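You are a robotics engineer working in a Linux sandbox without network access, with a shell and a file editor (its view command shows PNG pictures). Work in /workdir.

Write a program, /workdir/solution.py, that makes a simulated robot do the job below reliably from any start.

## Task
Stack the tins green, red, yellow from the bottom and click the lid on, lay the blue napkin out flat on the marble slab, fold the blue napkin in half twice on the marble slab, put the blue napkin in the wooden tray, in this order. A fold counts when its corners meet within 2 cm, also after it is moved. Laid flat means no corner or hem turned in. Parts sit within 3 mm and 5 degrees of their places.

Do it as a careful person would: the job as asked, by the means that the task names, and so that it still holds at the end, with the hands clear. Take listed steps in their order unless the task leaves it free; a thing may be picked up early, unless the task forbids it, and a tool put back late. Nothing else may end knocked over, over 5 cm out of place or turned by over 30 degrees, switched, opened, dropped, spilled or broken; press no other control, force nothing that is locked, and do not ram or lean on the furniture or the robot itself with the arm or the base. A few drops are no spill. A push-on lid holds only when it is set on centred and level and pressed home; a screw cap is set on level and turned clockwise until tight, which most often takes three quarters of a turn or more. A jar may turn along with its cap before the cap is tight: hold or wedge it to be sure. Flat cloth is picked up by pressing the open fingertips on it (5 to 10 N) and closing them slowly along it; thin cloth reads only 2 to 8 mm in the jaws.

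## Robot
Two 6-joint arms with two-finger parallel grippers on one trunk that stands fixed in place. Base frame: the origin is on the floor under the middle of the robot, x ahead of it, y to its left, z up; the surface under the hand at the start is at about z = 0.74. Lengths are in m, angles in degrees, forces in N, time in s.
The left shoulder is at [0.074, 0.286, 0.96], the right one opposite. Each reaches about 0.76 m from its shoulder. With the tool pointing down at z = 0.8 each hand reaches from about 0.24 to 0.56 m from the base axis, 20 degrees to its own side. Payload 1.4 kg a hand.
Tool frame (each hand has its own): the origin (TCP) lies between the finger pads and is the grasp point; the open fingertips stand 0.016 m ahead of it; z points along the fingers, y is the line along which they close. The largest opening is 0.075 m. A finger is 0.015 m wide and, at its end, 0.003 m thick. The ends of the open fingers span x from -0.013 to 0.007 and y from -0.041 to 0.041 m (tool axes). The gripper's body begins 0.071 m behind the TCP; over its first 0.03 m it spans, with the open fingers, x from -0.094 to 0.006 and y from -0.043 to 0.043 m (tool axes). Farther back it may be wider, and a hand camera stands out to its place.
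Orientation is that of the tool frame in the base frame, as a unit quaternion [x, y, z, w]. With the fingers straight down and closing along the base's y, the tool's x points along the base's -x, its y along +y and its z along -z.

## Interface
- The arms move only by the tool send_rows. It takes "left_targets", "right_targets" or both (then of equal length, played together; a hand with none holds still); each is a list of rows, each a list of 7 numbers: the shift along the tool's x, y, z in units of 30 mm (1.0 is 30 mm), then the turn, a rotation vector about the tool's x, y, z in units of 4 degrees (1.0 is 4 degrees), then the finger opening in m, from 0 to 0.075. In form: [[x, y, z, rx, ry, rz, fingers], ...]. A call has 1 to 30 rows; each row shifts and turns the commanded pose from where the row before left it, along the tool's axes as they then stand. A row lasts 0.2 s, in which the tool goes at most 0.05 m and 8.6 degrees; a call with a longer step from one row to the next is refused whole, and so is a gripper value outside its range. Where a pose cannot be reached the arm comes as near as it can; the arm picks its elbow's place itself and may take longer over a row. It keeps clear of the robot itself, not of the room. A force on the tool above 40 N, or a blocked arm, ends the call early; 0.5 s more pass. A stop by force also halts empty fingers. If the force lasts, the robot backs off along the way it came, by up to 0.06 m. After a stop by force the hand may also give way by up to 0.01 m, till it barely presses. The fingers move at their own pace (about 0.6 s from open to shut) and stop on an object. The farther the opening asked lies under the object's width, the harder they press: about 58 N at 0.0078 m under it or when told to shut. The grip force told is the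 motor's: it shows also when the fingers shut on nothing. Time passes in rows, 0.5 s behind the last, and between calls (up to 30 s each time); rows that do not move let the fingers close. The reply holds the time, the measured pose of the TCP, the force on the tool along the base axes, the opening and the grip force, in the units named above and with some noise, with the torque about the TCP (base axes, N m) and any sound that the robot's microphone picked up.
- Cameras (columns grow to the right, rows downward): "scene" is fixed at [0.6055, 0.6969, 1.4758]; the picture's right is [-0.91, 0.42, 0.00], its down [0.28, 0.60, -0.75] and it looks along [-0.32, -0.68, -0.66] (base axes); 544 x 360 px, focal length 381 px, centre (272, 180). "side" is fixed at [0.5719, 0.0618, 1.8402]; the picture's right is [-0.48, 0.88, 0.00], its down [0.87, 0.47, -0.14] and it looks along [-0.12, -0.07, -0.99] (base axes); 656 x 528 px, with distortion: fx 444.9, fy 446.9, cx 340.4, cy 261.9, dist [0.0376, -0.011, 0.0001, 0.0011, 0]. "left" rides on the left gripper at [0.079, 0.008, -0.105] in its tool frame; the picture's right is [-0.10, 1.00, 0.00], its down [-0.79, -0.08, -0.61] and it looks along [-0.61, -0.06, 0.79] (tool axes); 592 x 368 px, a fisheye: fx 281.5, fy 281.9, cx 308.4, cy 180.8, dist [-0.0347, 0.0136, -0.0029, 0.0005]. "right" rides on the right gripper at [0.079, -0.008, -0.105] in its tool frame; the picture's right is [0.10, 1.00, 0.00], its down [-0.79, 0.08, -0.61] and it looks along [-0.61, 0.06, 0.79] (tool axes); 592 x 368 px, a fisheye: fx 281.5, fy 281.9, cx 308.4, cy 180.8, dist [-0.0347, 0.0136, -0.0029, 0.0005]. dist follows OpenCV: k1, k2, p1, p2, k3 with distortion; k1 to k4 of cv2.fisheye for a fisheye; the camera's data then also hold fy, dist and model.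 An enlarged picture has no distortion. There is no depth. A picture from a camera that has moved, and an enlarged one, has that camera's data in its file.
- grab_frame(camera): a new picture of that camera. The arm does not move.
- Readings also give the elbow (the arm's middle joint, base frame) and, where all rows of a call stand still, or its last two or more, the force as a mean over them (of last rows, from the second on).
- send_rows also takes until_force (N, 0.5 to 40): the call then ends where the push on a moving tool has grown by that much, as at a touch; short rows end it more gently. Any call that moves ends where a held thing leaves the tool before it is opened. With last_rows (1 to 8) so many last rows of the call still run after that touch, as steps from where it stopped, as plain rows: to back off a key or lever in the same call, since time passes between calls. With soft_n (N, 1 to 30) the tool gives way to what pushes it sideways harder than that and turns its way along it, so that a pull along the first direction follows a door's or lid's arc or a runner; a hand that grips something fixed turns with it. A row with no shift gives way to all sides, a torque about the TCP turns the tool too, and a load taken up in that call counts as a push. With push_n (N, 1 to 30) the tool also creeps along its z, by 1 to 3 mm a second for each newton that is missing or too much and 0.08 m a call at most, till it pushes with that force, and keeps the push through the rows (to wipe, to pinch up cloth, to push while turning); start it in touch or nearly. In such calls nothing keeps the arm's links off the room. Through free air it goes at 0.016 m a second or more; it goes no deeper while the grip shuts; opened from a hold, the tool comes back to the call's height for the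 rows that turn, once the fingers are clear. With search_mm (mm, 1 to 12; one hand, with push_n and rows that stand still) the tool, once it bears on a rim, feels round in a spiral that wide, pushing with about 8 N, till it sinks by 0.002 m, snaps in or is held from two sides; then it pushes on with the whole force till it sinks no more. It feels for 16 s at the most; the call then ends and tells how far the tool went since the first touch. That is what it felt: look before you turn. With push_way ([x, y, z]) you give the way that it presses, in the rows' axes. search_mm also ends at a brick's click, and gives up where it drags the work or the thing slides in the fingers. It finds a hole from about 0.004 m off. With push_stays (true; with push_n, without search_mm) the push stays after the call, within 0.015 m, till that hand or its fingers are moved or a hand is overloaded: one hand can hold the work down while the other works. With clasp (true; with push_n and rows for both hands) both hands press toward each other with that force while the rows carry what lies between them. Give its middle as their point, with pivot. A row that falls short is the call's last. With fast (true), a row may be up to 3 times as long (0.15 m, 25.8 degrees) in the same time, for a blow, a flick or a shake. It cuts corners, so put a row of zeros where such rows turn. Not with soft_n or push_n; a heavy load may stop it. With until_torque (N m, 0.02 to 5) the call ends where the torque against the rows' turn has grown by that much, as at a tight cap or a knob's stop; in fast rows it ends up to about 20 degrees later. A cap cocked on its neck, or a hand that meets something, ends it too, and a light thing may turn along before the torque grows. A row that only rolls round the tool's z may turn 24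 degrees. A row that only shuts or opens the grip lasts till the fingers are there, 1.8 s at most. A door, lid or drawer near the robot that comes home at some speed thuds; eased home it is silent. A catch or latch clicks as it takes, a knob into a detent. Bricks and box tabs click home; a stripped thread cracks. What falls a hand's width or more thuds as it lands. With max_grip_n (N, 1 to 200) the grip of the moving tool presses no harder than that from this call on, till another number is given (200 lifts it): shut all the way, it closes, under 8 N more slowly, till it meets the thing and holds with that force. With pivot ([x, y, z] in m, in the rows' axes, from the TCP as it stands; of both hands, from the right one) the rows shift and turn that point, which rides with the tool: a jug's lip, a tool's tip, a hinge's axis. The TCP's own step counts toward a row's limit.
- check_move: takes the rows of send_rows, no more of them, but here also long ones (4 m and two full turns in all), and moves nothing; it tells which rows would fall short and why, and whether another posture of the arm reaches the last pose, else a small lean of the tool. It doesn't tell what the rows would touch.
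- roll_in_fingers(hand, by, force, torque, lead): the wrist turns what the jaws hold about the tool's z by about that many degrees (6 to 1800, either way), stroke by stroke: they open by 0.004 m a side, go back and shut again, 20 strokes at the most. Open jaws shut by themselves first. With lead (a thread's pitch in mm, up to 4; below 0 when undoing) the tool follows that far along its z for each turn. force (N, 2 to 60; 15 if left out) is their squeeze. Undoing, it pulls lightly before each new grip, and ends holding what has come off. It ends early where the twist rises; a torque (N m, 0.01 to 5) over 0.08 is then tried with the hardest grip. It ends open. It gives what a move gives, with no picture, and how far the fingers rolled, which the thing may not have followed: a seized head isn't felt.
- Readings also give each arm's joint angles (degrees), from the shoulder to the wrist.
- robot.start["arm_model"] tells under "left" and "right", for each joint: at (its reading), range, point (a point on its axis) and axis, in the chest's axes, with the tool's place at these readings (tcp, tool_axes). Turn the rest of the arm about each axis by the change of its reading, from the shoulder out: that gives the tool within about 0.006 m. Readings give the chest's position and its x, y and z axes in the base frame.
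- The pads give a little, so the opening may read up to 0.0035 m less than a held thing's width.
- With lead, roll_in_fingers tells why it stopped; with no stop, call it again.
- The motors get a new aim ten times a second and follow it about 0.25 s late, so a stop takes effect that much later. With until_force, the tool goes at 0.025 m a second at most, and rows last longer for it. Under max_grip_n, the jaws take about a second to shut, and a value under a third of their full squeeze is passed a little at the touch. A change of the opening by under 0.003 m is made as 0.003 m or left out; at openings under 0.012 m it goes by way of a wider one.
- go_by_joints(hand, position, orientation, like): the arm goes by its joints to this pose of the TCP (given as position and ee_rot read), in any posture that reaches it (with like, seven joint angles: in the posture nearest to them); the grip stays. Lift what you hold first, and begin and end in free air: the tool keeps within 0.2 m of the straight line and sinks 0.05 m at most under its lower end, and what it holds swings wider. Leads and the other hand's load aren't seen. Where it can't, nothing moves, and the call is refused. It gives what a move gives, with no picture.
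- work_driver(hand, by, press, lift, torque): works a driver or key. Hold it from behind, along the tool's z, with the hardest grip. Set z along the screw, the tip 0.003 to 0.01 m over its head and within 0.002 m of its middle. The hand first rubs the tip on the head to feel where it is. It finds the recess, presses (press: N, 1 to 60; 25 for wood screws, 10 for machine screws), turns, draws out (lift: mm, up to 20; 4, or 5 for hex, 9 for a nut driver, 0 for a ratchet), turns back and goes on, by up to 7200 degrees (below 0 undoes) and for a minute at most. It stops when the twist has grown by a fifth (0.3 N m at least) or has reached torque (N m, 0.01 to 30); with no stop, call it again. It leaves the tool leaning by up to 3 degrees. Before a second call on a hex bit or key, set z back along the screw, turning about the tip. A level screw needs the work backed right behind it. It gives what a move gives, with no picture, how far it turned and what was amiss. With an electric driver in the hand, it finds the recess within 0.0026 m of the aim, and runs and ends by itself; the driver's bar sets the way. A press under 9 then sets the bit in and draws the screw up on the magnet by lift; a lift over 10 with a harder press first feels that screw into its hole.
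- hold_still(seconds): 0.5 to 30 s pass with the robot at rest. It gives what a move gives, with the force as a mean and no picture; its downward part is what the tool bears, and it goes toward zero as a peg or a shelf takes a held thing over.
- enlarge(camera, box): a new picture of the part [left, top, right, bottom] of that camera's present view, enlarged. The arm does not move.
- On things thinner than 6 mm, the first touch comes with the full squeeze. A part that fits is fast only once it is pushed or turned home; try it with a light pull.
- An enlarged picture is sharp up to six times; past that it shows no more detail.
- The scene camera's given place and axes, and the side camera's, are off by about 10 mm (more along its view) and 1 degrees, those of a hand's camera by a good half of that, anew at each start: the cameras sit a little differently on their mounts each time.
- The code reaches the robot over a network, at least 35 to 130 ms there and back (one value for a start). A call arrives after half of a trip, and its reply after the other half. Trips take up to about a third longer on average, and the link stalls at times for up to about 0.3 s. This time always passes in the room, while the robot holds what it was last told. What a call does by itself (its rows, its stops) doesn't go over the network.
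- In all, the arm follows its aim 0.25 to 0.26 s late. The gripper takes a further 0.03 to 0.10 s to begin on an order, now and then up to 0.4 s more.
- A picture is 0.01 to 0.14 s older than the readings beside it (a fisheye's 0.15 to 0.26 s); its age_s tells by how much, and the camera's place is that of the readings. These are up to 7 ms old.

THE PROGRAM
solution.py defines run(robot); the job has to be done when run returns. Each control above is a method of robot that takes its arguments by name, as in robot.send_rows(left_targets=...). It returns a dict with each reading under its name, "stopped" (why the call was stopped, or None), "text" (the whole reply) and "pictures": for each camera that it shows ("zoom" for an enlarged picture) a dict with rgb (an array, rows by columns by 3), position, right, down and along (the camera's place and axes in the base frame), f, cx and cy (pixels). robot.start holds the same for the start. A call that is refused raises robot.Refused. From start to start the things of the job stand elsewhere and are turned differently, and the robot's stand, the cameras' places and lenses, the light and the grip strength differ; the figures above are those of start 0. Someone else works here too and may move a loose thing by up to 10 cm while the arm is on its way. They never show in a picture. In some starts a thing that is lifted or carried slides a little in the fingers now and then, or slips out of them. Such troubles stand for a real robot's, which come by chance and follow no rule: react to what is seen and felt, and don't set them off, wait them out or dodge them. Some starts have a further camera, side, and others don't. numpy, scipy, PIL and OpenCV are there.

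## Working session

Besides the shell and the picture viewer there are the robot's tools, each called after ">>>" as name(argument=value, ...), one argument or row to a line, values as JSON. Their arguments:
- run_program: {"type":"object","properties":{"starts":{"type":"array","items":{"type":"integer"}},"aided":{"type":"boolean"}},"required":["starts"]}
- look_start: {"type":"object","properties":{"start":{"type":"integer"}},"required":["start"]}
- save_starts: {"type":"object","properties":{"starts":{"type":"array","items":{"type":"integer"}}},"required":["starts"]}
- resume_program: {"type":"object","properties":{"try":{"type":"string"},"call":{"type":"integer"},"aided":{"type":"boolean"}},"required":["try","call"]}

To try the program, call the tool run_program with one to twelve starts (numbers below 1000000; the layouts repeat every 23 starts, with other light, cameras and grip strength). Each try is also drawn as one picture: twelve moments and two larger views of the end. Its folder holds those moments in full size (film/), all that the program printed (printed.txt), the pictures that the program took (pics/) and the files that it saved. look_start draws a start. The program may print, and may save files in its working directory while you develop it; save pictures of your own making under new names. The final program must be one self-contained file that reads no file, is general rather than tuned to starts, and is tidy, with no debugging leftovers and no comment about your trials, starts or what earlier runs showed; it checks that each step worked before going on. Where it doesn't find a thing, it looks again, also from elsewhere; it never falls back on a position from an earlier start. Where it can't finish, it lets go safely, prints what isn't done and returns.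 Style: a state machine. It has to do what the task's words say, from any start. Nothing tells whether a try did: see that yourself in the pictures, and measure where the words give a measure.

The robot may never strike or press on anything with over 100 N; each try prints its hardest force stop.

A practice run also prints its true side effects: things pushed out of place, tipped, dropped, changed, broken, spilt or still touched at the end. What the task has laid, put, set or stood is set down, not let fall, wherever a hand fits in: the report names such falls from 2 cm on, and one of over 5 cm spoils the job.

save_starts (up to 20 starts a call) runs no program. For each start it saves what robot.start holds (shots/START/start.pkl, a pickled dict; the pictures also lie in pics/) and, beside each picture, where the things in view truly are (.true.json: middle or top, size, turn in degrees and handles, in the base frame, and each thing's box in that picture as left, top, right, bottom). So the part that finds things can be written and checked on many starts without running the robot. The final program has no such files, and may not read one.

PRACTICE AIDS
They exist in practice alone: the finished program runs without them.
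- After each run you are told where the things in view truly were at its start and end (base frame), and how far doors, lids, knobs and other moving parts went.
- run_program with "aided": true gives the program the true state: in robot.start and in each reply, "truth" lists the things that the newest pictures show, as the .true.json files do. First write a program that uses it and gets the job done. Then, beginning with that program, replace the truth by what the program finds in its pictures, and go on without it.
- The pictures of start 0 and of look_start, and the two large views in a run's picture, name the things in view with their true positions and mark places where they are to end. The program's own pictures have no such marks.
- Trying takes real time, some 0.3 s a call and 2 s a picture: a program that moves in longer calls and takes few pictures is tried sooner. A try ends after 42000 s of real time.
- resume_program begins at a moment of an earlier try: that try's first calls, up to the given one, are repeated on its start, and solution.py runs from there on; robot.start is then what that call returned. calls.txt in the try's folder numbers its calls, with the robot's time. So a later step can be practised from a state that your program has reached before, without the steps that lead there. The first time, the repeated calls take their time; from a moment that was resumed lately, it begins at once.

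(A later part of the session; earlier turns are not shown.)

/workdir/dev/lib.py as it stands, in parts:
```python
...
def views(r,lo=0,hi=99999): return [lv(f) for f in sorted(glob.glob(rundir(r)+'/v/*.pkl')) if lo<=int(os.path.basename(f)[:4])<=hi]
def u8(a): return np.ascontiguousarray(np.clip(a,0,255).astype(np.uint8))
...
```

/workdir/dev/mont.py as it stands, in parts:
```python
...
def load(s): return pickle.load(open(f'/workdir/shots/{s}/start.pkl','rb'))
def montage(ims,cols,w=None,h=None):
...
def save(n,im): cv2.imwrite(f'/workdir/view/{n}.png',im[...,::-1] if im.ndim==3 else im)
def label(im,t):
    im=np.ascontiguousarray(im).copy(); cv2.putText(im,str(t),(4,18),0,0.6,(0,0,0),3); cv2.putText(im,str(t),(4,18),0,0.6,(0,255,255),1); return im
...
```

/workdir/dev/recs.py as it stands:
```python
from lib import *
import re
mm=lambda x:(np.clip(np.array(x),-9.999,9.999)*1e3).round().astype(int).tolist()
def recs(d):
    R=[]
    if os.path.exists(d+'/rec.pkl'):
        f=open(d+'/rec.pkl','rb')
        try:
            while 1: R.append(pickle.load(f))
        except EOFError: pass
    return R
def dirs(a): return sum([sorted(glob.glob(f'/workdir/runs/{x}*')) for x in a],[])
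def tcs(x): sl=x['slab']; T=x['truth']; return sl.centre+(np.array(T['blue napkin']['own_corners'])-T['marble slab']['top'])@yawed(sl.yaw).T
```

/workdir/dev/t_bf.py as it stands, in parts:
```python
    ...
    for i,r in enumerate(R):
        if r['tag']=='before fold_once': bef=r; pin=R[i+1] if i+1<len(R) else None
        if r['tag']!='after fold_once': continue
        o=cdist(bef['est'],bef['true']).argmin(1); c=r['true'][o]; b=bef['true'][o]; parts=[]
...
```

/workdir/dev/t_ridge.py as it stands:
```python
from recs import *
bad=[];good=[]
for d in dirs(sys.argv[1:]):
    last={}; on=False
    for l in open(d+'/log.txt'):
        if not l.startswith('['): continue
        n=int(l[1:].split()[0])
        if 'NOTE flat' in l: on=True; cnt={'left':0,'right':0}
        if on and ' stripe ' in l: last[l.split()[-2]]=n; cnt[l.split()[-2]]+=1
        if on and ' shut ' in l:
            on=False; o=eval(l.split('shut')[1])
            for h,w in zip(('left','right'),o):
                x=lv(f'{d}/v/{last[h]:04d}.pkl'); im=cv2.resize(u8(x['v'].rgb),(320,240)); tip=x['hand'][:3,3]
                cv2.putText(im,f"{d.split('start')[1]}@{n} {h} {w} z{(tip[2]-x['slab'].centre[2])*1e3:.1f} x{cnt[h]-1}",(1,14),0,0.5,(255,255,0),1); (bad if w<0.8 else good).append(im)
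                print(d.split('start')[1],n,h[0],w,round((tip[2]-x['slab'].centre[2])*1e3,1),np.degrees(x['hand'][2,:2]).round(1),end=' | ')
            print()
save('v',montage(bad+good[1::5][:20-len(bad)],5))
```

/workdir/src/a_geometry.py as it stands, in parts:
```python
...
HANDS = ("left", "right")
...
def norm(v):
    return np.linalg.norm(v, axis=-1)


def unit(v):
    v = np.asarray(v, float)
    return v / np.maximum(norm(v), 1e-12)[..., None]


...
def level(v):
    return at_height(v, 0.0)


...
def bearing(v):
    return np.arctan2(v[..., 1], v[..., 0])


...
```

View /workdir/view/v.png

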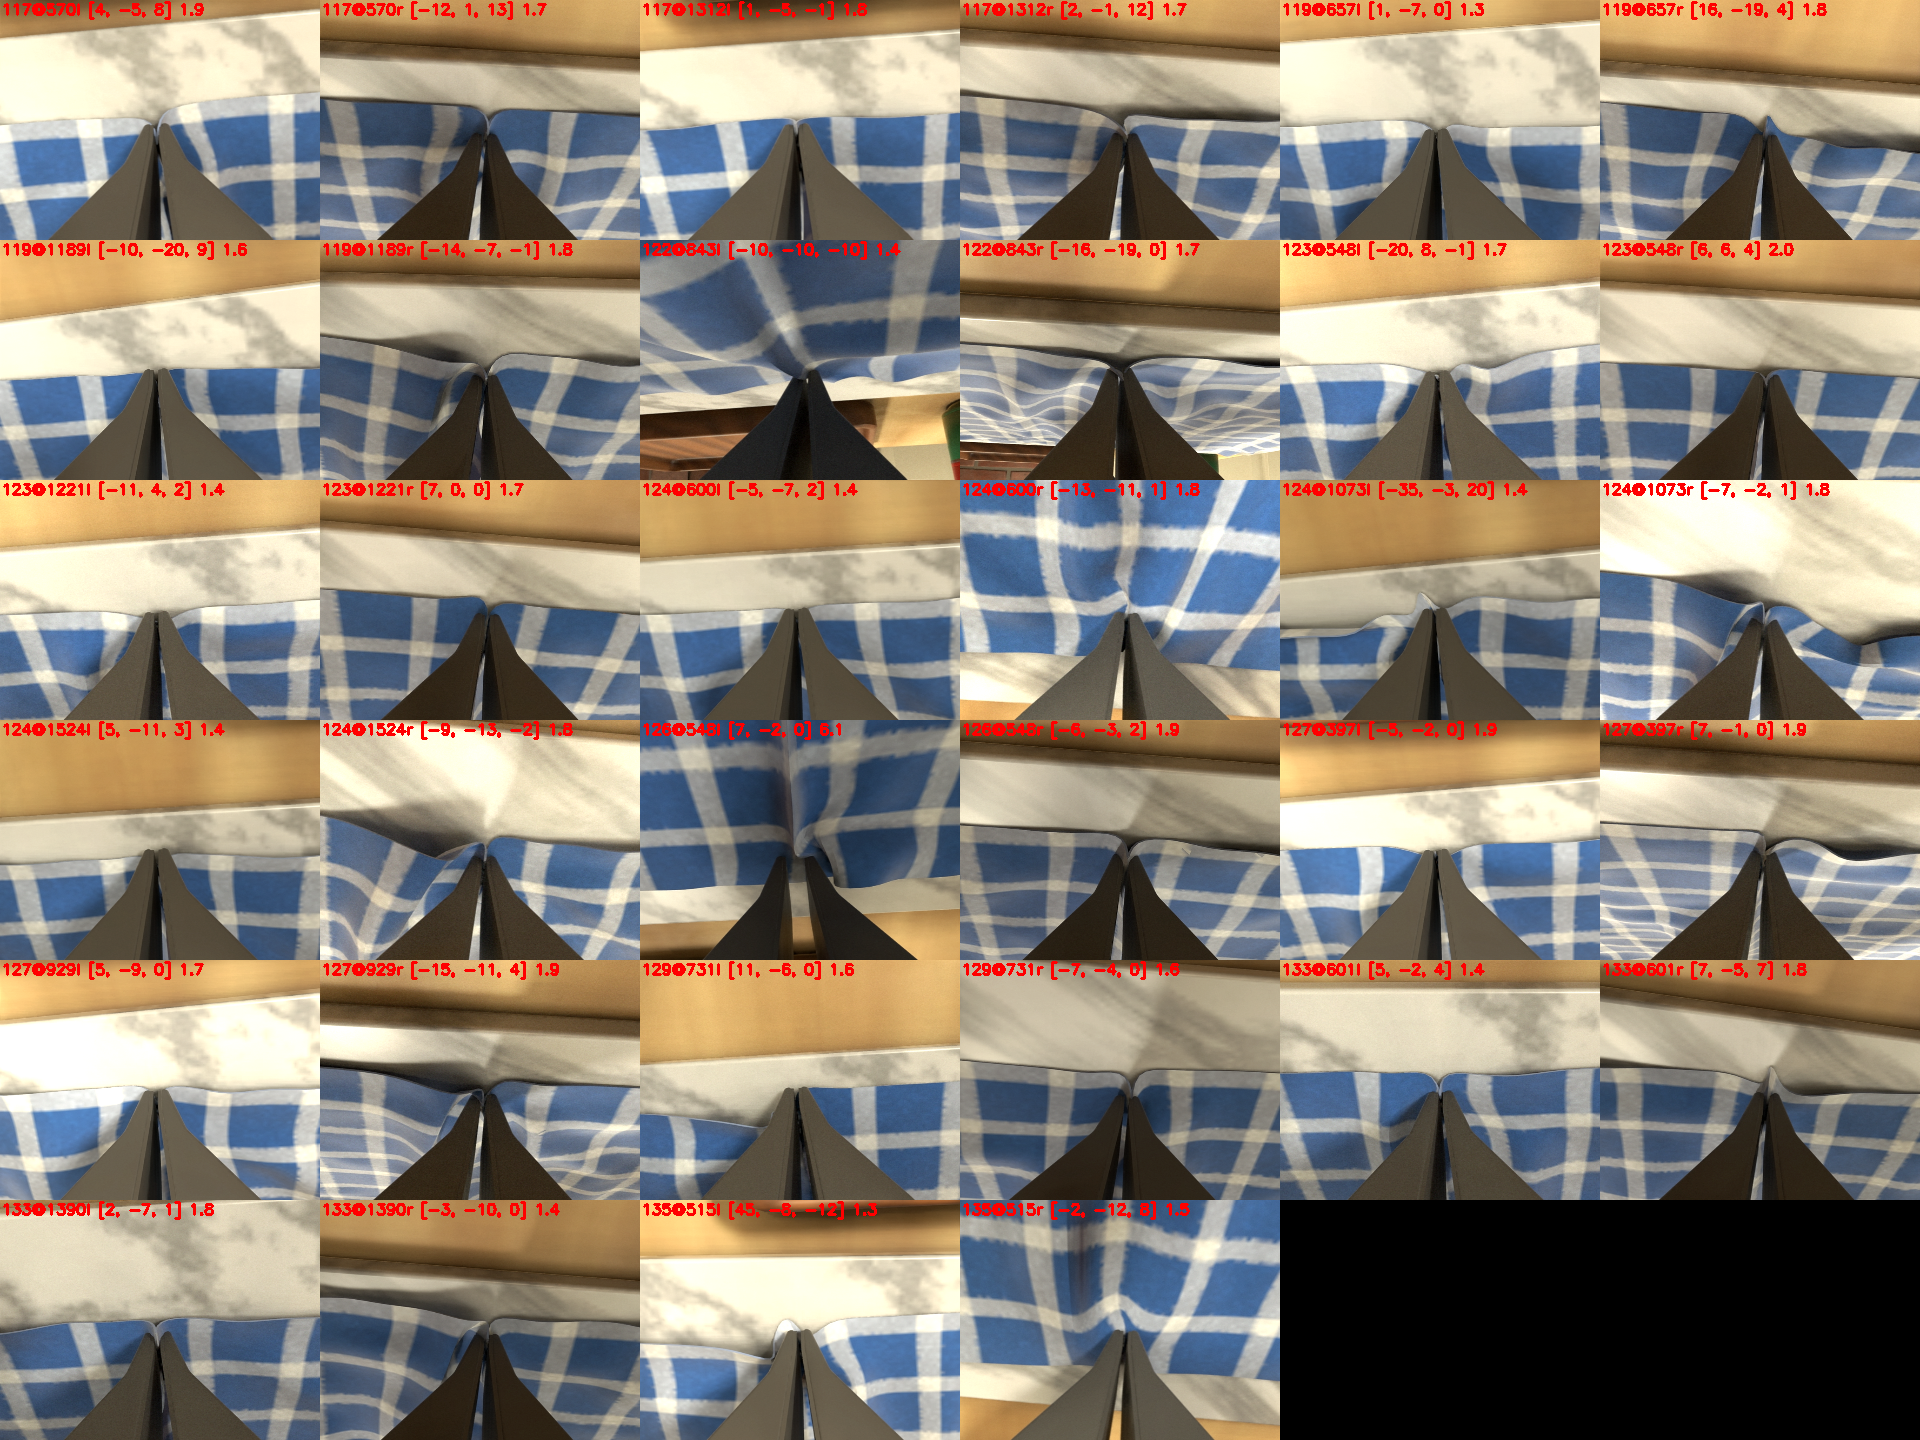

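```bash
cd /workdir/dev && python3 t_ridge.py 225; grep -n "max_grip" ../exp/common3.py; grep -l "max_grip" ../runs/*/solution.py | sed 's/.*runs.//; s/_.*//' | uniq | tr '\n' ' '
```

```text
117 432 l 0.0 3.5 [16.9  0.3] | 117 432 r 1.7 3.7 [-11.5   0.1] | 
117 486 l 0.0 3.4 [17.3  0.1] | 117 486 r 1.6 4.1 [-12.   -0.3] | 
117 570 l 1.9 3.6 [16.6  0.5] | 117 570 r 1.7 4.2 [-11.8  -0.1] | 
117 1112 l 0.0 3.3 [16.3  0.3] | 117 1112 r 1.7 3.9 [-11.5   0. ] | 
117 1197 l 0.0 3.5 [16.2  0.5] | 117 1197 r 1.8 3.8 [-11.8  -0.1] | 
117 1312 l 1.8 3.5 [16.7  0.2] | 117 1312 r 1.7 4.0 [-11.6  -0.4] | 
119 627 l 0.0 4.6 [11.8  0.1] | 119 627 r 0.0 2.9 [-5.5  0.2] | 
119 657 l 1.3 5.0 [11.7 -0.2] | 119 657 r 1.8 3.1 [-6.2 -0. ] | 
119 1189 l 1.6 4.4 [11.5 -0.1] | 119 1189 r 1.8 2.9 [-5.9  0.2] | 
122 843 l 1.4 4.6 [-33.1   0.1] | 122 843 r 1.7 5.0 [-33.  -0.] | 
123 435 l 0.0 3.3 [ 6. -0.] | 123 435 r 0.0 -0.5 [-0.4  0.1] | 
123 510 l 1.7 2.9 [ 6.  -0.1] | 123 510 r 0.0 -0.8 [-0.2  0. ] | 
123 548 l 1.7 3.3 [5.6 0.5] | 123 548 r 2.0 -1.0 [0.  0.1] | 
123 802 l 1.2 3.2 [6.  0.1] | 123 802 r 0.0 -0.9 [-0.   0.5] | 
123 885 l 1.4 3.4 [5.4 0.3] | 123 885 r 0.0 -0.8 [0.3 0.3] | 
123 963 l 1.4 3.0 [5.8 0.1] | 123 963 r 0.0 -1.0 [0.2 0.3] | 
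123 1053 l 1.7 3.4 [5.6 0.4] | 123 1053 r 0.0 -0.9 [-0.4 -0.1] | 
123 1124 l 1.7 2.8 [5.9 0.2] | 123 1124 r 0.0 -0.3 [-5.5  0.5] | 
123 1221 l 1.4 2.8 [ 5.7 -0.2] | 123 1221 r 1.7 -1.1 [-0.   0.3] | 
124 600 l 1.4 3.8 [11.   0.4] | 124 600 r 1.8 1.8 [ 5.4 -0.3] | 
124 1073 l 1.4 3.2 [11.5 -0.1] | 124 1073 r 1.8 3.0 [-11.8  -0. ] | 
124 1524 l 1.4 3.4 [11.3  0. ] | 124 1524 r 1.8 2.0 [-5.9 -0. ] | 
126 548 l 6.1 2.0 [-0.2  0.1] | 126 548 r 1.9 2.3 [-11.9  -0.2] | 
126 1166 l 8.7 1.9 [-0.4 -0. ] | 126 1166 r 1.7 2.2 [-12.   -0.4] | 
127 397 l 1.9 3.7 [5.8 0.2] | 127 397 r 1.9 3.6 [-27.9   0.2] | 
127 929 l 1.7 4.2 [5.8 0.1] | 127 929 r 1.9 2.1 [-23.    0.2] | 
129 731 l 1.6 3.8 [16.9  0.3] | 129 731 r 1.6 2.2 [-5.9 -0. ] | 
132 620 l 0.0 3.4 [-11.9  -0.8] | 132 620 r 1.6 1.1 [-0.6 -0.1] | 
132 664 l 2.0 3.3 [-12.   -0.2] | 132 664 r 1.6 1.0 [-0.5 -0.1] | 
133 601 l 1.4 2.2 [-0.3 -0. ] | 133 601 r 1.8 2.5 [-6.2  0.2] | 
133 1390 l 1.8 2.1 [-0.6  0.1] | 133 1390 r 1.4 1.9 [-6.1  0.1] | 
135 515 l 1.3 2.4 [10.9 -0.3] | 135 515 r 1.5 0.9 [ 5.3 -0.5] | 
135 1323 l 1.5 2.5 [10.7 -0.2] | 135 1323 r 0.0 2.4 [-12.    0.3] | 
43:def grip(rig,arm,n): SPY.send_rows(**{arm.name+'_targets':[[0,0,0,0,0,0,float(arm.jaw)]]},max_grip_n=n)
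038 055 056 057 058 059 060 061 062 063 064 
```

View /workdir/view/v.png

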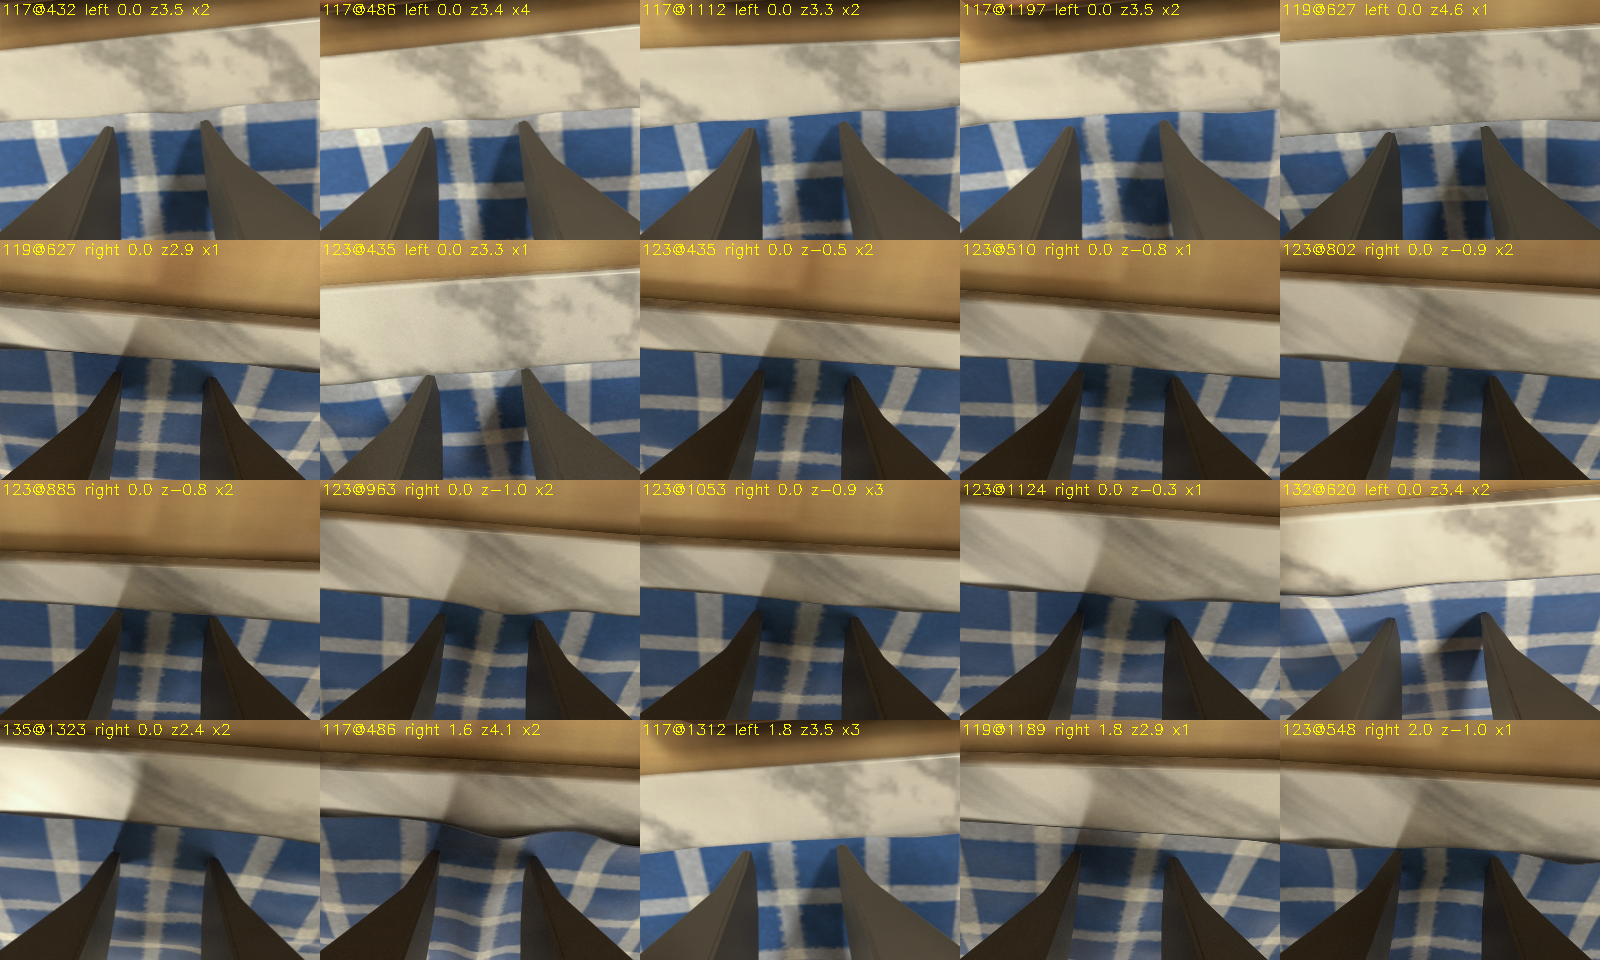

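```bash
cd /workdir/dev && cat > t_shear.py <<'EOF'
from recs import *
rows=[]
for d in dirs(sys.argv[1:]):
    R=recs(d)
    for i,r in enumerate(R):
        if r['tag']=='before fold_once': bef=r; pin=R[i+1] if i+1<len(R) else None
        if r['tag']!='after fold_once': continue
        o=cdist(bef['est'],bef['true']).argmin(1); c=r['true'][o]; b=bef['true'][o]; e=bef['est']; p=pin['true'][o]
        dg=lambda b:(norm(level(b[2]-b[0]))-norm(level(b[3]-b[1])))*1e3
        L,Rr=(c[2]-c[3])*1e3,(c[1]-c[0])*1e3; rot=(L[0]-Rr[0])/2; y=(L[1]+Rr[1])/2
        z=(b[:,2]-0.751)*1e3; curl=np.maximum(z-4,0)*0.7; ac=unit(b[1]+b[2]-b[0]-b[3])
        mv=(p-b)@ac*1e3; tl=[np.degrees(pin['tips'][h][2,0]).round() for h in HANDS]
        rows.append([dg(b)+curl[0]+curl[2]-curl[1]-curl[3],dg(e),y+rot,rot,(L[0]+Rr[0])/2,o[0]%2,y,L[0],Rr[0],mv[2]+mv[3],mv[0]+mv[1]])
        print(d[-12:].replace('_start','/').split('s/')[-1],bef['n'],''.join(map(str,o)),'L',L[:2].round(),'R',Rr[:2].round(),'shear %.0f est %.0f res %.0f rot %.0f'%tuple(rows[-1][:4]),'z',z.round(),'mv',mv.round())
A=np.array(rows); A=A[np.abs(A[:,7:9]).max(1)<30]; print('shear est res rot mid parity y Lx Rx mvL mvR'); print(np.corrcoef(A.T).round(2)); print(A.mean(0).round(1),A.std(0).round(1))
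for k in(0,1): print(k,(A[:,5]==k).sum(),A[A[:,5]==k].mean(0).round(1),A[A[:,5]==k].std(0).round(1))
EOF
python3 t_shear.py 223 224 225 | sed 's/\.\([] ]\)/\1/g; s/  */ /g'
```

```text
224/101 710 0123 L [-3 5] R [2 1] shear -6 est -12 res 1 rot -2 z [10 4 -1 2] mv [ 14 -9 -11 10]
224/101 1284 0321 L [2 1] R [-1 2] shear 7 est 0 res 3 rot 1 z [ 0 3 -1 -1] mv [ 12 -11 -13 17]
224/102 394 2301 L [ 5 -5] R [-2 5] shear 3 est -1 res 4 rot 4 z [-1 3 -1 -1] mv [ 14 -10 -10 20]
224/102 817 1032 L [-31 7] R [2 7] shear -6 est -2 res -10 rot -16 z [-1 -1 14 -1] mv [ 17 -10 -28 10]
224/102 1200 1032 L [ 0 -8] R [ -7 -10] shear -11 est -8 res -6 rot 3 z [-1 -1 7 -1] mv [ 15 -23 -14 8]
224/103 512 2301 L [4 1] R [-4 13] shear 5 est 1 res 11 rot 4 z [-0 12 3 -0] mv [ 12 -11 -15 11]
224/103 801 3210 L [-20 7] R [ 4 -3] shear -9 est -2 res -10 rot -12 z [-0 2 8 -0] mv [ 12 -13 -12 13]
224/105 465 2301 L [2 7] R [ 1 -1] shear -1 est -4 res 4 rot 1 z [ 2 -0 -0 2] mv [11 -9 -6 7]
224/105 930 3210 L [-0 -3] R [ 3 -2] shear -9 est -8 res -4 rot -2 z [-0 -0 5 -0] mv [ 11 -14 -15 13]
224/105 1199 1230 L [ 1 -0] R [7 1] shear 1 est -4 res -3 rot -3 z [-0 1 -0 -0] mv [ 11 -6 -12 10]
224/105 1429 1032 L [-28 -3] R [1 6] shear -1 est -3 res -13 rot -15 z [ 3 3 5 -0] mv [ 15 -11 -16 7]
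224/108 742 0321 L [ 4 -1] R [-2 -2] shear -1 est -6 res 2 rot 3 z [ 4 8 -1 1] mv [ 10 -13 -17 13]
224/108 1371 0321 L [ 4 -4] R [1 3] shear -2 est -1 res 1 rot 2 z [ 7 10 -1 -1] mv [ 9 -8 -15 17]
224/109 535 0123 L [-5 -4] R [-16 -3] shear -6 est -3 res 2 rot 5 z [12 -1 -1 0] mv [ 15 -21 -15 13]
224/109 840 0123 L [ 2 -6] R [-23 -6] shear -6 est -3 res 7 rot 12 z [-1 -1 -1 -1] mv [ 11 -16 -13 13]
224/109 1074 0123 L [10 9] R [19 1] shear 1 est 5 res 0 rot -4 z [ 1 -1 -1 -1] mv [ 12 -15 -14 11]
224/109 1446 2103 L [19 12] R [-29 -2] shear 6 est 5 res 29 rot 24 z [-1 8 7 12] mv [ 15 -12 -10 10]
224/110 527 0123 L [-11 5] R [1 7] shear 6 est 4 res 0 rot -6 z [-1 -1 12 -1] mv [ 12 -17 -4 15]
224/110 1228 1230 L [-7 1] R [2 5] shear 8 est 1 res -1 rot -5 z [-1 6 8 -1] mv [ 7 -15 -34 6]
/224/92 1233 3012 L [-10 -18] R [ 9 -1] shear -16 est -2 res -19 rot -10 z [-0 2 -0 1] mv [ 14 -9 -12 11]
/224/93 862 3210 L [-2 -8] R [ 8 -5] shear -13 est -22 res -11 rot -5 z [ 0 3 15 0] mv [ 22 -10 -11 10]
/224/96 654 2301 L [54 -7] R [-4 -5] shear 8 est -0 res 23 rot 29 z [-1 -1 1 -1] mv [ 14 -10 -21 21]
/224/96 994 3210 L [ 1 -2] R [5 4] shear -1 est -0 res -1 rot -2 z [ 6 -1 7 -1] mv [ 18 -16 -12 9]
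/224/97 481 2301 L [2 4] R [-5 6] shear 13 est 6 res 9 rot 3 z [-0 2 -0 -0] mv [ 16 -13 -8 17]
/224/97 1338 0123 L [ 3 -3] R [-2 6] shear 4 est 3 res 4 rot 2 z [ 2 2 2 -0] mv [ 11 -18 -10 15]
/224/99 589 3210 L [ 2 -0] R [7 3] shear -0 est -2 res -1 rot -3 z [1 1 4 1] mv [ 18 -12 -15 13]
/224/99 863 0321 L [-24 5] R [-2 19] shear 3 est 6 res 1 rot -11 z [ 1 1 20 5] mv [ 8 -12 -28 10]
225/117 544 2103 L [ 4 -5] R [-12 1] shear 11 est -2 res 6 rot 8 z [-1 11 1 0] mv [ 16 -11 -19 10]
225/117 1282 3012 L [ 1 -5] R [ 2 -1] shear 5 est 3 res -4 rot -1 z [ 7 7 -1 0] mv [ 9 -19 -14 11]
225/119 640 1230 L [ 1 -7] R [ 16 -19] shear -7 est -2 res -21 rot -7 z [11 -1 -1 -1] mv [ 8 -13 -1 14]
225/119 1172 3012 L [-10 -20] R [-14 -7] shear -10 est -2 res -11 rot 2 z [-1 -1 11 1] mv [ 16 -29 -12 14]
225/122 820 1032 L [-10 -10] R [-16 -19] shear -1 est 6 res -11 rot 3 z [6 0 0 0] mv [ 14 -12 -17 9]
225/123 525 3210 L [-20 8] R [6 6] shear 3 est 4 res -6 rot -13 z [1 0 0 0] mv [ 10 -13 -14 3]
225/123 1206 1230 L [-11 4] R [ 7 -0] shear -1 est -1 res -7 rot -9 z [2 0 4 6] mv [ 13 -13 -14 14]
225/124 567 3210 L [-5 -7] R [-13 -11] shear -6 est -4 res -5 rot 4 z [-1 -1 8 -1] mv [ 15 -25 -12 11]
225/124 1050 1230 L [-35 -3] R [-7 -2] shear -20 est -17 res -16 rot -14 z [-1 -1 14 10] mv [ 24 -33 -17 9]
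225/124 1499 3210 L [ 5 -11] R [ -9 -13] shear -6 est -8 res -5 rot 7 z [-1 -1 -1 1] mv [ 13 -42 -12 10]
225/126 526 0123 L [ 7 -2] R [-6 -3] shear 1 est -1 res 4 rot 6 z [11 -0 -0 12] mv [ 12 -13 -8 25]
225/127 368 3012 L [-5 -2] R [ 7 -1] shear -7 est 1 res -7 rot -6 z [2 0 0 0] mv [ 12 -13 -14 13]
225/127 908 3210 L [ 5 -9] R [-15 -11] shear 1 est -1 res -0 rot 10 z [13 11 2 1] mv [ 9 -30 -14 15]
225/129 706 0321 L [11 -6] R [-7 -4] shear -0 est -5 res 4 rot 9 z [-0 -0 -0 -0] mv [ 15 -10 -14 17]
225/133 584 1032 L [ 5 -2] R [ 7 -5] shear -8 est -5 res -5 rot -1 z [ 0 -1 -1 3] mv [ 11 -13 -10 18]
225/133 1366 1032 L [ 2 -7] R [ -3 -10] shear -16 est -15 res -6 rot 3 z [ 3 -1 -1 -1] mv [ 12 -35 -12 8]
225/135 477 2301 L [45 -8] R [ -2 -12] shear -5 est -4 res 14 rot 23 z [11 7 1 3] mv [ 14 -14 -12 18]
shear est res rot mid parity y Lx Rx mvL mvR
[[ 1 0.66 0.61 0.19 -0.01 -0.5 0.59 0.14 -0.16 -0.09 0.19]
 [ 0.66 1 0.29 -0.02 -0.18 -0.25 0.41 -0.13 -0.1 -0.06 0.05]
 [ 0.61 0.29 1 0.7 0.02 -0.71 0.51 0.57 -0.52 0.07 0.13]
 [ 0.19 -0.02 0.7 1 -0.04 -0.41 -0.26 0.77 -0.79 0.24 -0.19]
 [-0.01 -0.18 0.02 -0.04 1 -0.05 0.08 0.61 0.65 0.34 0.19]
 [-0.5 -0.25 -0.71 -0.41 -0.05 1 -0.48 -0.36 0.28 -0.25 -0.27]
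 [ 0.59 0.41 0.51 -0.26 0.08 -0.48 1 -0.15 0.25 -0.19 0.4 ]
 [ 0.14 -0.13 0.57 0.77 0.61 -0.36 -0.15 1 -0.21 0.4 -0.03]
 [-0.16 -0.1 -0.52 -0.79 0.65 0.28 0.25 -0.21 1 0.03 0.26]
 [-0.09 -0.06 0.07 0.24 0.34 -0.25 -0.19 0.4 0.03 1 0.09]
 [ 0.19 0.05 0.13 -0.19 0.19 -0.27 0.4 -0.03 0.26 0.09 1 ]]
[-1.6 -2.1 -1.7 0 -1.8 0.6 -1.7 -1.7 -1.8 -0.9 -2.6] [6.9 5.5 8.4 7.5 6.1 0.5 6.3 9.4 9.8 7.8 8 ]
0 18 [ 2.1 -0.6 5 3.4 -1.4 0 1.6 2 -4.8 1.2 -0.2] [ 5.3 4.6 6.5 7.4 6 0 4.5 8.8 10.2 7.8 4 ]
1 22 [-4.7 -3.3 -7.1 -2.7 -2.1 1 -4.4 -4.8 0.6 -2.7 -4.5] [6.5 5.9 5.4 6.4 6.1 0 6.2 8.8 8.8 7.4 9.8]
```

```bash
cd /workdir/dev && cat > t_z.py <<'EOF'
from recs import *
for d in dirs(sys.argv[1:]):
    print('\n'+d.split('start')[1],end=' ')
    for f in sorted(glob.glob(d+'/n/*.pkl')):
        n=pickle.load(open(f,'rb'))
        if n['true'] is None: continue
        if n['who']=='draw_out': print('D',end='')
        if n['who'].startswith('fold'): print('F',end='')
        if n['open']>0.85:
            c=n['true']; o=np.argsort(bearing(c-c.mean(0))); z=(c[:,2]-n['slab']['centre'][2]-0.001)*1e3
            print(' |'+n['who'][:3]+(''.join(map(str,o)) if n['who']=='lay_flat' else ''),*z.round().astype(int),'d%d'%((norm(c[2]-c[0])-norm(c[3]-c[1]))*1e3),end='')
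EOF
python3 t_z.py 224 225
```

```text
101 DDDD |lay0123 9 5 0 6 d2 |scr 15 5 0 6 d11 |swe 15 5 0 6 d13 |scr 13 5 0 4 d8 |smo 10 5 0 4 d7 |smo 11 5 0 4 d-11 |smo 11 5 0 4 d12 |smo 11 5 0 3 d-11 |sli 11 5 0 3 d-10FFD |lay1032 6 0 8 5 d-40 |scr 5 0 0 5 d11 |swe 5 0 0 5 d12 |scr 5 0 -10 4 d10 |smo 4 0 -10 -9 d10 |swe 6 0 -9 -3 d8 |scr 5 0 0 4 d15 |smo 5 0 0 4 d13 |smo 4 0 0 4 d-7 |sea 5 0 0 4 d-5 |swe 1 0 0 3 d7 |sli 1 0 0 4 d6FF
102 D |lay2301 0 0 0 5 d110 |scr 0 0 0 4 d3FFDD |lay1032 0 0 0 15 d5 |scr 0 0 0 14 d18 |smo 0 0 0 15 d13FD |lay1032 0 0 1 24 d39 |scr 0 0 0 23 d37 |swe 0 0 0 23 d33 |scr 0 0 0 23 d32 |smo 0 0 0 23 d31 |smo 0 0 0 23 d30 |smo -3 -1 0 23 d30 |smo -10 -3 0 23 d31 |swe -10 -3 0 8 d14 |scr 0 0 0 8 d13FF
103 DDDD |lay2301 3 0 0 12 d6 |scr 3 0 0 12 d10FFD |lay3210 0 10 6 0 d29 |smo 0 8 6 0 d3 |smo 0 8 2 0 d11FFD |lay0321 0 1 0 0 d72 |scr -22 1 0 -10 d81 |swe -19 1 0 -10 d77 |scr 0 0 0 0 d96 |swe 0 0 0 0 d80 |scr -33 0 0 -10 d94 |swe -32 0 0 -10 d100 |sea -32 0 0 -10 d100 |scr 0 0 0 0 d99 |swe 0 0 0 0 d104 |scr -18 0 -1 -10 d105 |sea -18 0 -1 -10 d105 |swe -18 0 -1 -10 d106 |scr -7 0 0 -2 d92 |swe -8 0 0 -2 d96D
105 D |lay2301 0 0 3 0 d0 |scr 0 0 2 0 d0 |sea 0 2 2 0 d0 |sea 0 2 2 0 d0FFD |lay3210 2 10 0 0 d13 |smo 2 5 0 0 d0 |smo 0 5 0 0 d9 |smo 0 5 0 0 d5 |sli 0 5 0 0 d9FD |lay1230 0 0 1 0 d77 |scr 0 0 2 0 d65 |swe 0 0 2 0 d51 |scr 0 0 1 0 d8 |smo 0 0 1 0 d-4 |sea 0 0 1 0 d0FDD |lay1032 2 3 0 5 d14 |scr 1 3 0 5 d14 |smo 3 3 0 5 d1F
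108 DDD |lay0321 1 1 0 10 d-4 |scr 6 1 0 8 d1 |smo 5 2 0 9 d2FFD |scr 6 0 0 30 d78 |swe 6 1 0 30 d72 |smo 1 0 0 30 d75 |swe 1 1 0 29 d72 |swe 3 1 -1 29 d76 |scr 8 0 0 29 d41 |swe 8 0 0 18 d12 |smo 8 0 0 13 d4 |smo 8 0 0 11 d0FF
109 DDD |lay0123 13 0 0 1 d3 |smo 13 0 0 1 d-11FD |lay0123 3 0 -10 2 d119 |scr -48 0 0 0 d88 |scr 1 0 0 0 d-4 |swe 1 0 0 0 d-3 |scr 2 0 0 0 d-4 |swe 2 0 0 0 d-8 |smo 0 0 0 0 d0 |smo 0 0 0 0 d-5FD |lay0123 3 0 -1 0 d51 |scr -11 -1 0 0 d-5 |swe -9 -1 0 0 d-7 |scr 1 0 0 0 d-4 |swe 1 0 0 0 d-7 |scr 2 0 0 0 d0FD |scr 13 8 0 19 d16 |smo 13 8 0 10 d18 |smo 6 9 0 10 d18 |smo 7 9 0 12 d9 |sea 8 9 0 13 d12FF
110 DD |scr 13 -10 0 0 d-156 |swe 13 -10 0 0 d-157 |scr 0 0 12 0 d-9 |smo 0 0 11 0 d-9 |smo 0 0 10 0 d8 |swe 0 0 10 0 d12 |scr 0 0 13 0 d0FFDD |lay1230 0 0 11 14 d84 |scr 0 0 11 14 d0 |smo 0 0 10 12 d-17 |smo 0 0 7 12 d-1 |sli 0 0 6 12 d0 |sea 0 0 8 13 d-4 |swe 0 0 8 13 d-1 |sea 0 0 8 12 d-6 |scr 0 0 8 12 d0 |smo 0 0 7 13 d2 |sea 0 0 7 12 d0 |swe 0 0 7 8 d-4 |scr 0 0 7 9 d-7FF
92 DD |lay2301 0 4 0 0 d-78 |scr 0 2 0 0 d-4 |swe 0 2 0 0 d6 |scr 0 1 0 0 d25 |smo 0 0 0 0 d10 |swe 0 0 0 0 d7 |scr 0 0 0 0 d12 |swe 0 0 0 0 d16 |lay2301 1 2 6 0 d12 |scr 1 3 4 0 d14 |swe 1 2 4 0 d18 |scr 0 3 3 0 d20 |smo 1 0 3 0 d16 |swe 1 0 3 0 d20 |scr 1 0 4 0 d18 |swe 1 0 4 0 d23D |lay2301 0 1 6 0 d15 |smo 0 0 6 0 d12 |scr -10 -3 6 0 d30 |swe -9 -3 6 0 d31 |scr -4 -7 6 -3 d23 |smo -9 -8 6 -3 d22 |swe -8 -7 6 -3 d24 |scr 1 0 6 0 d10 |swe 1 0 6 0 d7 |lay3012 2 0 1 0 d21 |sli 2 1 1 0 d22 |scr 2 0 2 0 d13 |sea 2 0 1 0 d20 |swe 2 0 1 0 d18 |scr 2 0 1 0 d16FF
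93 DDD |scr 1 23 1 0 d62 |swe 1 23 0 0 d43 |scr 1 23 5 0 d22 |smo 1 23 5 0 d22 |smo 1 22 5 0 d16 |smo 1 22 3 0 d21 |smo 1 23 3 0 d19 |smo 1 22 3 -1 d19 |sli 0 22 3 0 d29 |swe 0 15 3 0 d20FFDDDDD
96 DDDD |lay2301 2 0 0 8 d15 |scr 2 0 0 1 d16 |smo 3 0 0 0 d-7 |smo 2 0 0 0 d9 |sli 2 0 0 0 d9 |sea 2 0 0 0 d5 |swe 2 0 0 0 d7 |scr 2 0 0 0 d7FFD |lay3210 0 13 0 0 d86 |scr 0 13 0 0 d86 |swe 0 13 0 0 d89 |scr 0 13 0 5 d22 |smo 0 12 0 7 d7 |swe 0 8 0 7 d5 |sli 0 8 0 7 d4FDDDD
97 D |lay2301 0 21 0 2 d26 |scr 0 0 0 2 d18 |smo 0 0 0 2 d10 |sli 0 0 0 2 d12FDD |scr -1 9 1 -10 d-63 |swe 1 8 0 -8 d-48 |scr 2 3 0 0 d-49 |smo 2 0 0 0 d-52 |swe 2 0 0 0 d-49 |scr 2 4 5 0 d10 |smo 2 1 4 0 d6 |smo 2 2 2 0 d3FF
99 DDD |lay3210 0 5 0 0 d18 |scr 0 5 0 0 d9 |smo 0 3 0 0 d0FFD |lay0321 0 4 19 0 d-43 |scr 0 4 19 0 d-6FDDD
117 D |lay2103 8 9 0 2 d5 |smo 1 8 0 1 d16 |sea 1 7 0 2 d13 |sea 2 7 0 2 d16 |smo 1 12 0 1 d8 |smo 2 12 0 1 d16FFD |lay3012 9 0 1 9 d31 |scr 9 0 1 9 d30 |smo 8 0 1 8 d1 |smo 8 0 1 8 d3 |smo 8 0 1 8 d-3 |sea 9 0 2 7 d-4 |swe 9 0 1 7 d-3 |scr 9 0 1 7 d-2 |sea 9 0 2 7 d-2 |swe 8 0 1 7 d-2 |scr 9 0 1 7 d-1 |smo 8 0 1 8 d-5FF
119 DDD |lay1230 0 20 0 2 d-18 |scr 0 18 0 0 d-22 |swe 0 19 0 1 d-14 |scr 0 18 0 0 d-8 |smo 0 18 0 0 d-11 |swe 0 18 0 0 d3 |smo 0 12 0 0 d-9 |sli 0 12 0 0 d9 |sea 0 12 0 0 d11FFD |scr 7 17 0 0 d-42 |swe 2 17 0 0 d-37 |scr 0 17 0 0 d19 |smo 0 10 0 0 d13 |swe 0 10 0 0 d18 |scr 0 9 0 0 d19 |swe 0 9 0 0 d23 |lay3012 0 12 2 0 d14FF
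122 DD |scr -10 8 2 0 d183 |swe -10 8 2 0 d190 |scr 2 8 2 0 d183 |sea 2 8 2 0 d183 |swe 2 8 2 0 d192 |scr 1 8 2 0 d181 |swe 0 8 2 0 d187 |lay1032 0 2 0 0 d103 |scr 0 9 0 0 d94 |swe 0 9 0 0 d102 |scr 0 9 0 0 d23 |smo 0 8 0 0 d0 |swe 0 8 0 0 d0 |scr 1 9 0 0 d3 |swe 0 9 0 0 d9 |lay1032 0 8 0 4 d19 |scr 0 9 0 0 d12 |swe 0 6 0 0 d7 |sli 0 6 0 0 d2FDDDDD |lay3210 0 12 1 0 d34 |scr 0 12 2 0 d34
123 D |lay3210 0 0 0 2 d-125 |scr 0 0 0 2 d9 |smo 0 0 0 0 d-1 |sli 0 0 0 0 d-1 |sea 0 0 0 1 d-1 |swe 0 0 0 1 d-4 |scr 0 0 0 0 d0 |sea 0 0 0 1 d-3FD |lay1230 10 2 0 6 d-29 |scr 5 0 0 6 d15 |smo 5 0 0 4 d3 |sea 5 0 0 4 d6 |smo 5 0 0 4 d-2 |sli 5 0 0 4 d0 |sea 5 0 0 5 d0 |swe 5 0 0 6 d3 |scr 5 0 0 5 d1 |sea 5 0 0 5 d7 |smo 5 0 0 5 d-6 |sli 5 0 0 5 d-2 |sea 5 0 0 5 d-2 |swe 3 0 0 5 d5 |scr 3 0 0 5 d0 |sea 3 0 0 5 d6 |swe 3 0 0 5 d9 |lay1230 6 0 0 4 d15 |scr 6 2 0 4 d0FF
124 DD |scr 0 10 0 0 d22 |swe 0 10 -6 -9 d9 |smo 0 10 -7 -10 d10 |sli 0 9 0 0 d8FD |scr 15 0 0 21 d28 |smo 11 0 0 22 d26 |swe 11 0 0 18 d18 |smo 12 0 0 18 d17 |scr 12 0 0 15 d13 |smo 11 0 0 15 d15 |smo 11 0 0 15 d19 |sli 11 0 0 15 d23FDD |lay3210 1 0 0 0 d56 |scr 2 0 0 0 d25 |swe 3 0 0 0 d24 |scr 4 0 0 0 d29 |smo 3 0 0 0 d30 |swe 3 0 0 0 d31 |scr 4 0 0 0 d25 |swe 4 0 0 0 d17 |smo 2 0 0 0 d14 |smo 4 0 0 0 d2 |sli 2 0 0 0 d5F
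126 DD |lay0123 16 0 0 17 d13 |scr 17 0 0 16 d14 |swe 11 0 0 15 d23 |smo 11 0 0 12 d0 |scr 11 0 0 12 d1FFDDDD |lay1230 6 11 1 12 d25 |scr 7 10 0 11 d24 |smo 7 9 1 10 d4
127 D |lay3012 0 0 0 2 d-31 |scr 0 0 0 2 d7FFDDDD |lay3210 3 2 12 0 d11 |smo 1 2 11 13 d0FF
129 D |scr -10 0 0 -1 d5 |swe -10 0 0 0 d8 |scr -5 0 0 0 d8 |swe -5 0 0 0 d5 |scr 0 0 0 0 d6 |swe 0 0 0 0 d7 |lay0321 0 0 0 0 d9 |smo 0 0 0 0 d-7 |smo 0 0 0 0 d10 |smo 0 0 0 0 d0 |sli 0 0 0 0 d0FFDD |lay2103 -5 -1 0 0 d109 |scr 0 0 0 0 d22 |swe 0 -1 0 0 d24 |scr 0 -1 0 0 d13 |smo 0 0 0 0 d-2 |swe 0 0 0 0 d-5 |scr 0 0 0 0 d1
132 DDD |lay2301 0 0 0 6 d-1 |scr 0 0 0 5 d0 |smo 0 0 0 5 d11 |smo 0 0 0 4 d6 |sea 0 0 0 4 d8DDDD |scr 0 14 6 0 d14 |swe 0 14 5 0 d14 |scr 0 14 5 0 d12 |smo 0 13 6 0 d-13 |swe 0 13 0 0 d-12 |scr 0 13 0 0 d-6 |swe 0 13 0 0 d-11 |lay1032 0 6 2 0 d10 |scr 0 6 2 0 d7 |swe 0 8 2 0 d5 |scr 0 9 1 0 d0 |swe 0 7 1 0 d2 |scr 0 5 1 0 d0
133 DD |lay1032 0 1 0 0 d-6 |scr 0 1 4 0 d8FFDD |scr 1 14 0 0 d-2 |smo 0 14 0 0 d4 |swe 0 14 0 0 d-3 |scr 0 14 0 0 d28 |swe 0 14 0 0 d30 |lay1032 0 0 1 0 d20 |scr 0 3 1 0 d16 |smo 0 4 1 0 d-2 |smo 0 4 0 0 d12 |smo 0 4 0 0 d-4 |smo 0 4 0 0 d14 |sli 0 4 0 0 d15F
134 
135 D |lay2301 1 0 17 7 d-9 |scr 1 3 11 7 d-7FFD |scr 0 12 1 0 d-60 |swe 0 12 13 0 d-5 |scr 0 11 9 0 d17 |smo 0 12 10 1 d15 |swe 0 11 10 1 d16 |scr 0 11 9 0 d15 |swe 0 9 10 0 d17D |lay1230 6 0 0 24 d46 |scr 4 2 0 24 d44 |smo 4 0 0 24 d40 |smo 5 0 0 21 d37 |swe 5 0 0 21 d38 |smo 5 0 0 10 d26 |scr 5 0 0 10 d33 |smo 5 0 0 10 d28 |swe 5 0 0 13 d26 |sea 5 0 0 13 d23 |scr 5 0 0 13 d24 |swe 5 0 0 13 d28D
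```

```bash
cd /workdir/dev && python3 - <<'EOF'
from recs import *
ims=[]
for r,lo,hi in ('225_start135',470,478),('225_start135',520,556),('224_start96',648,655),('224_start96',685,712):
    for x in views(r,lo,hi): ims.append(label(u8(x['v'].rgb),f"{r[-3:]} {x['n']} {x['tag']}"))
print(len(ims)); save('v',montage(ims,4,480,340))
EOF
```

```text
15
```

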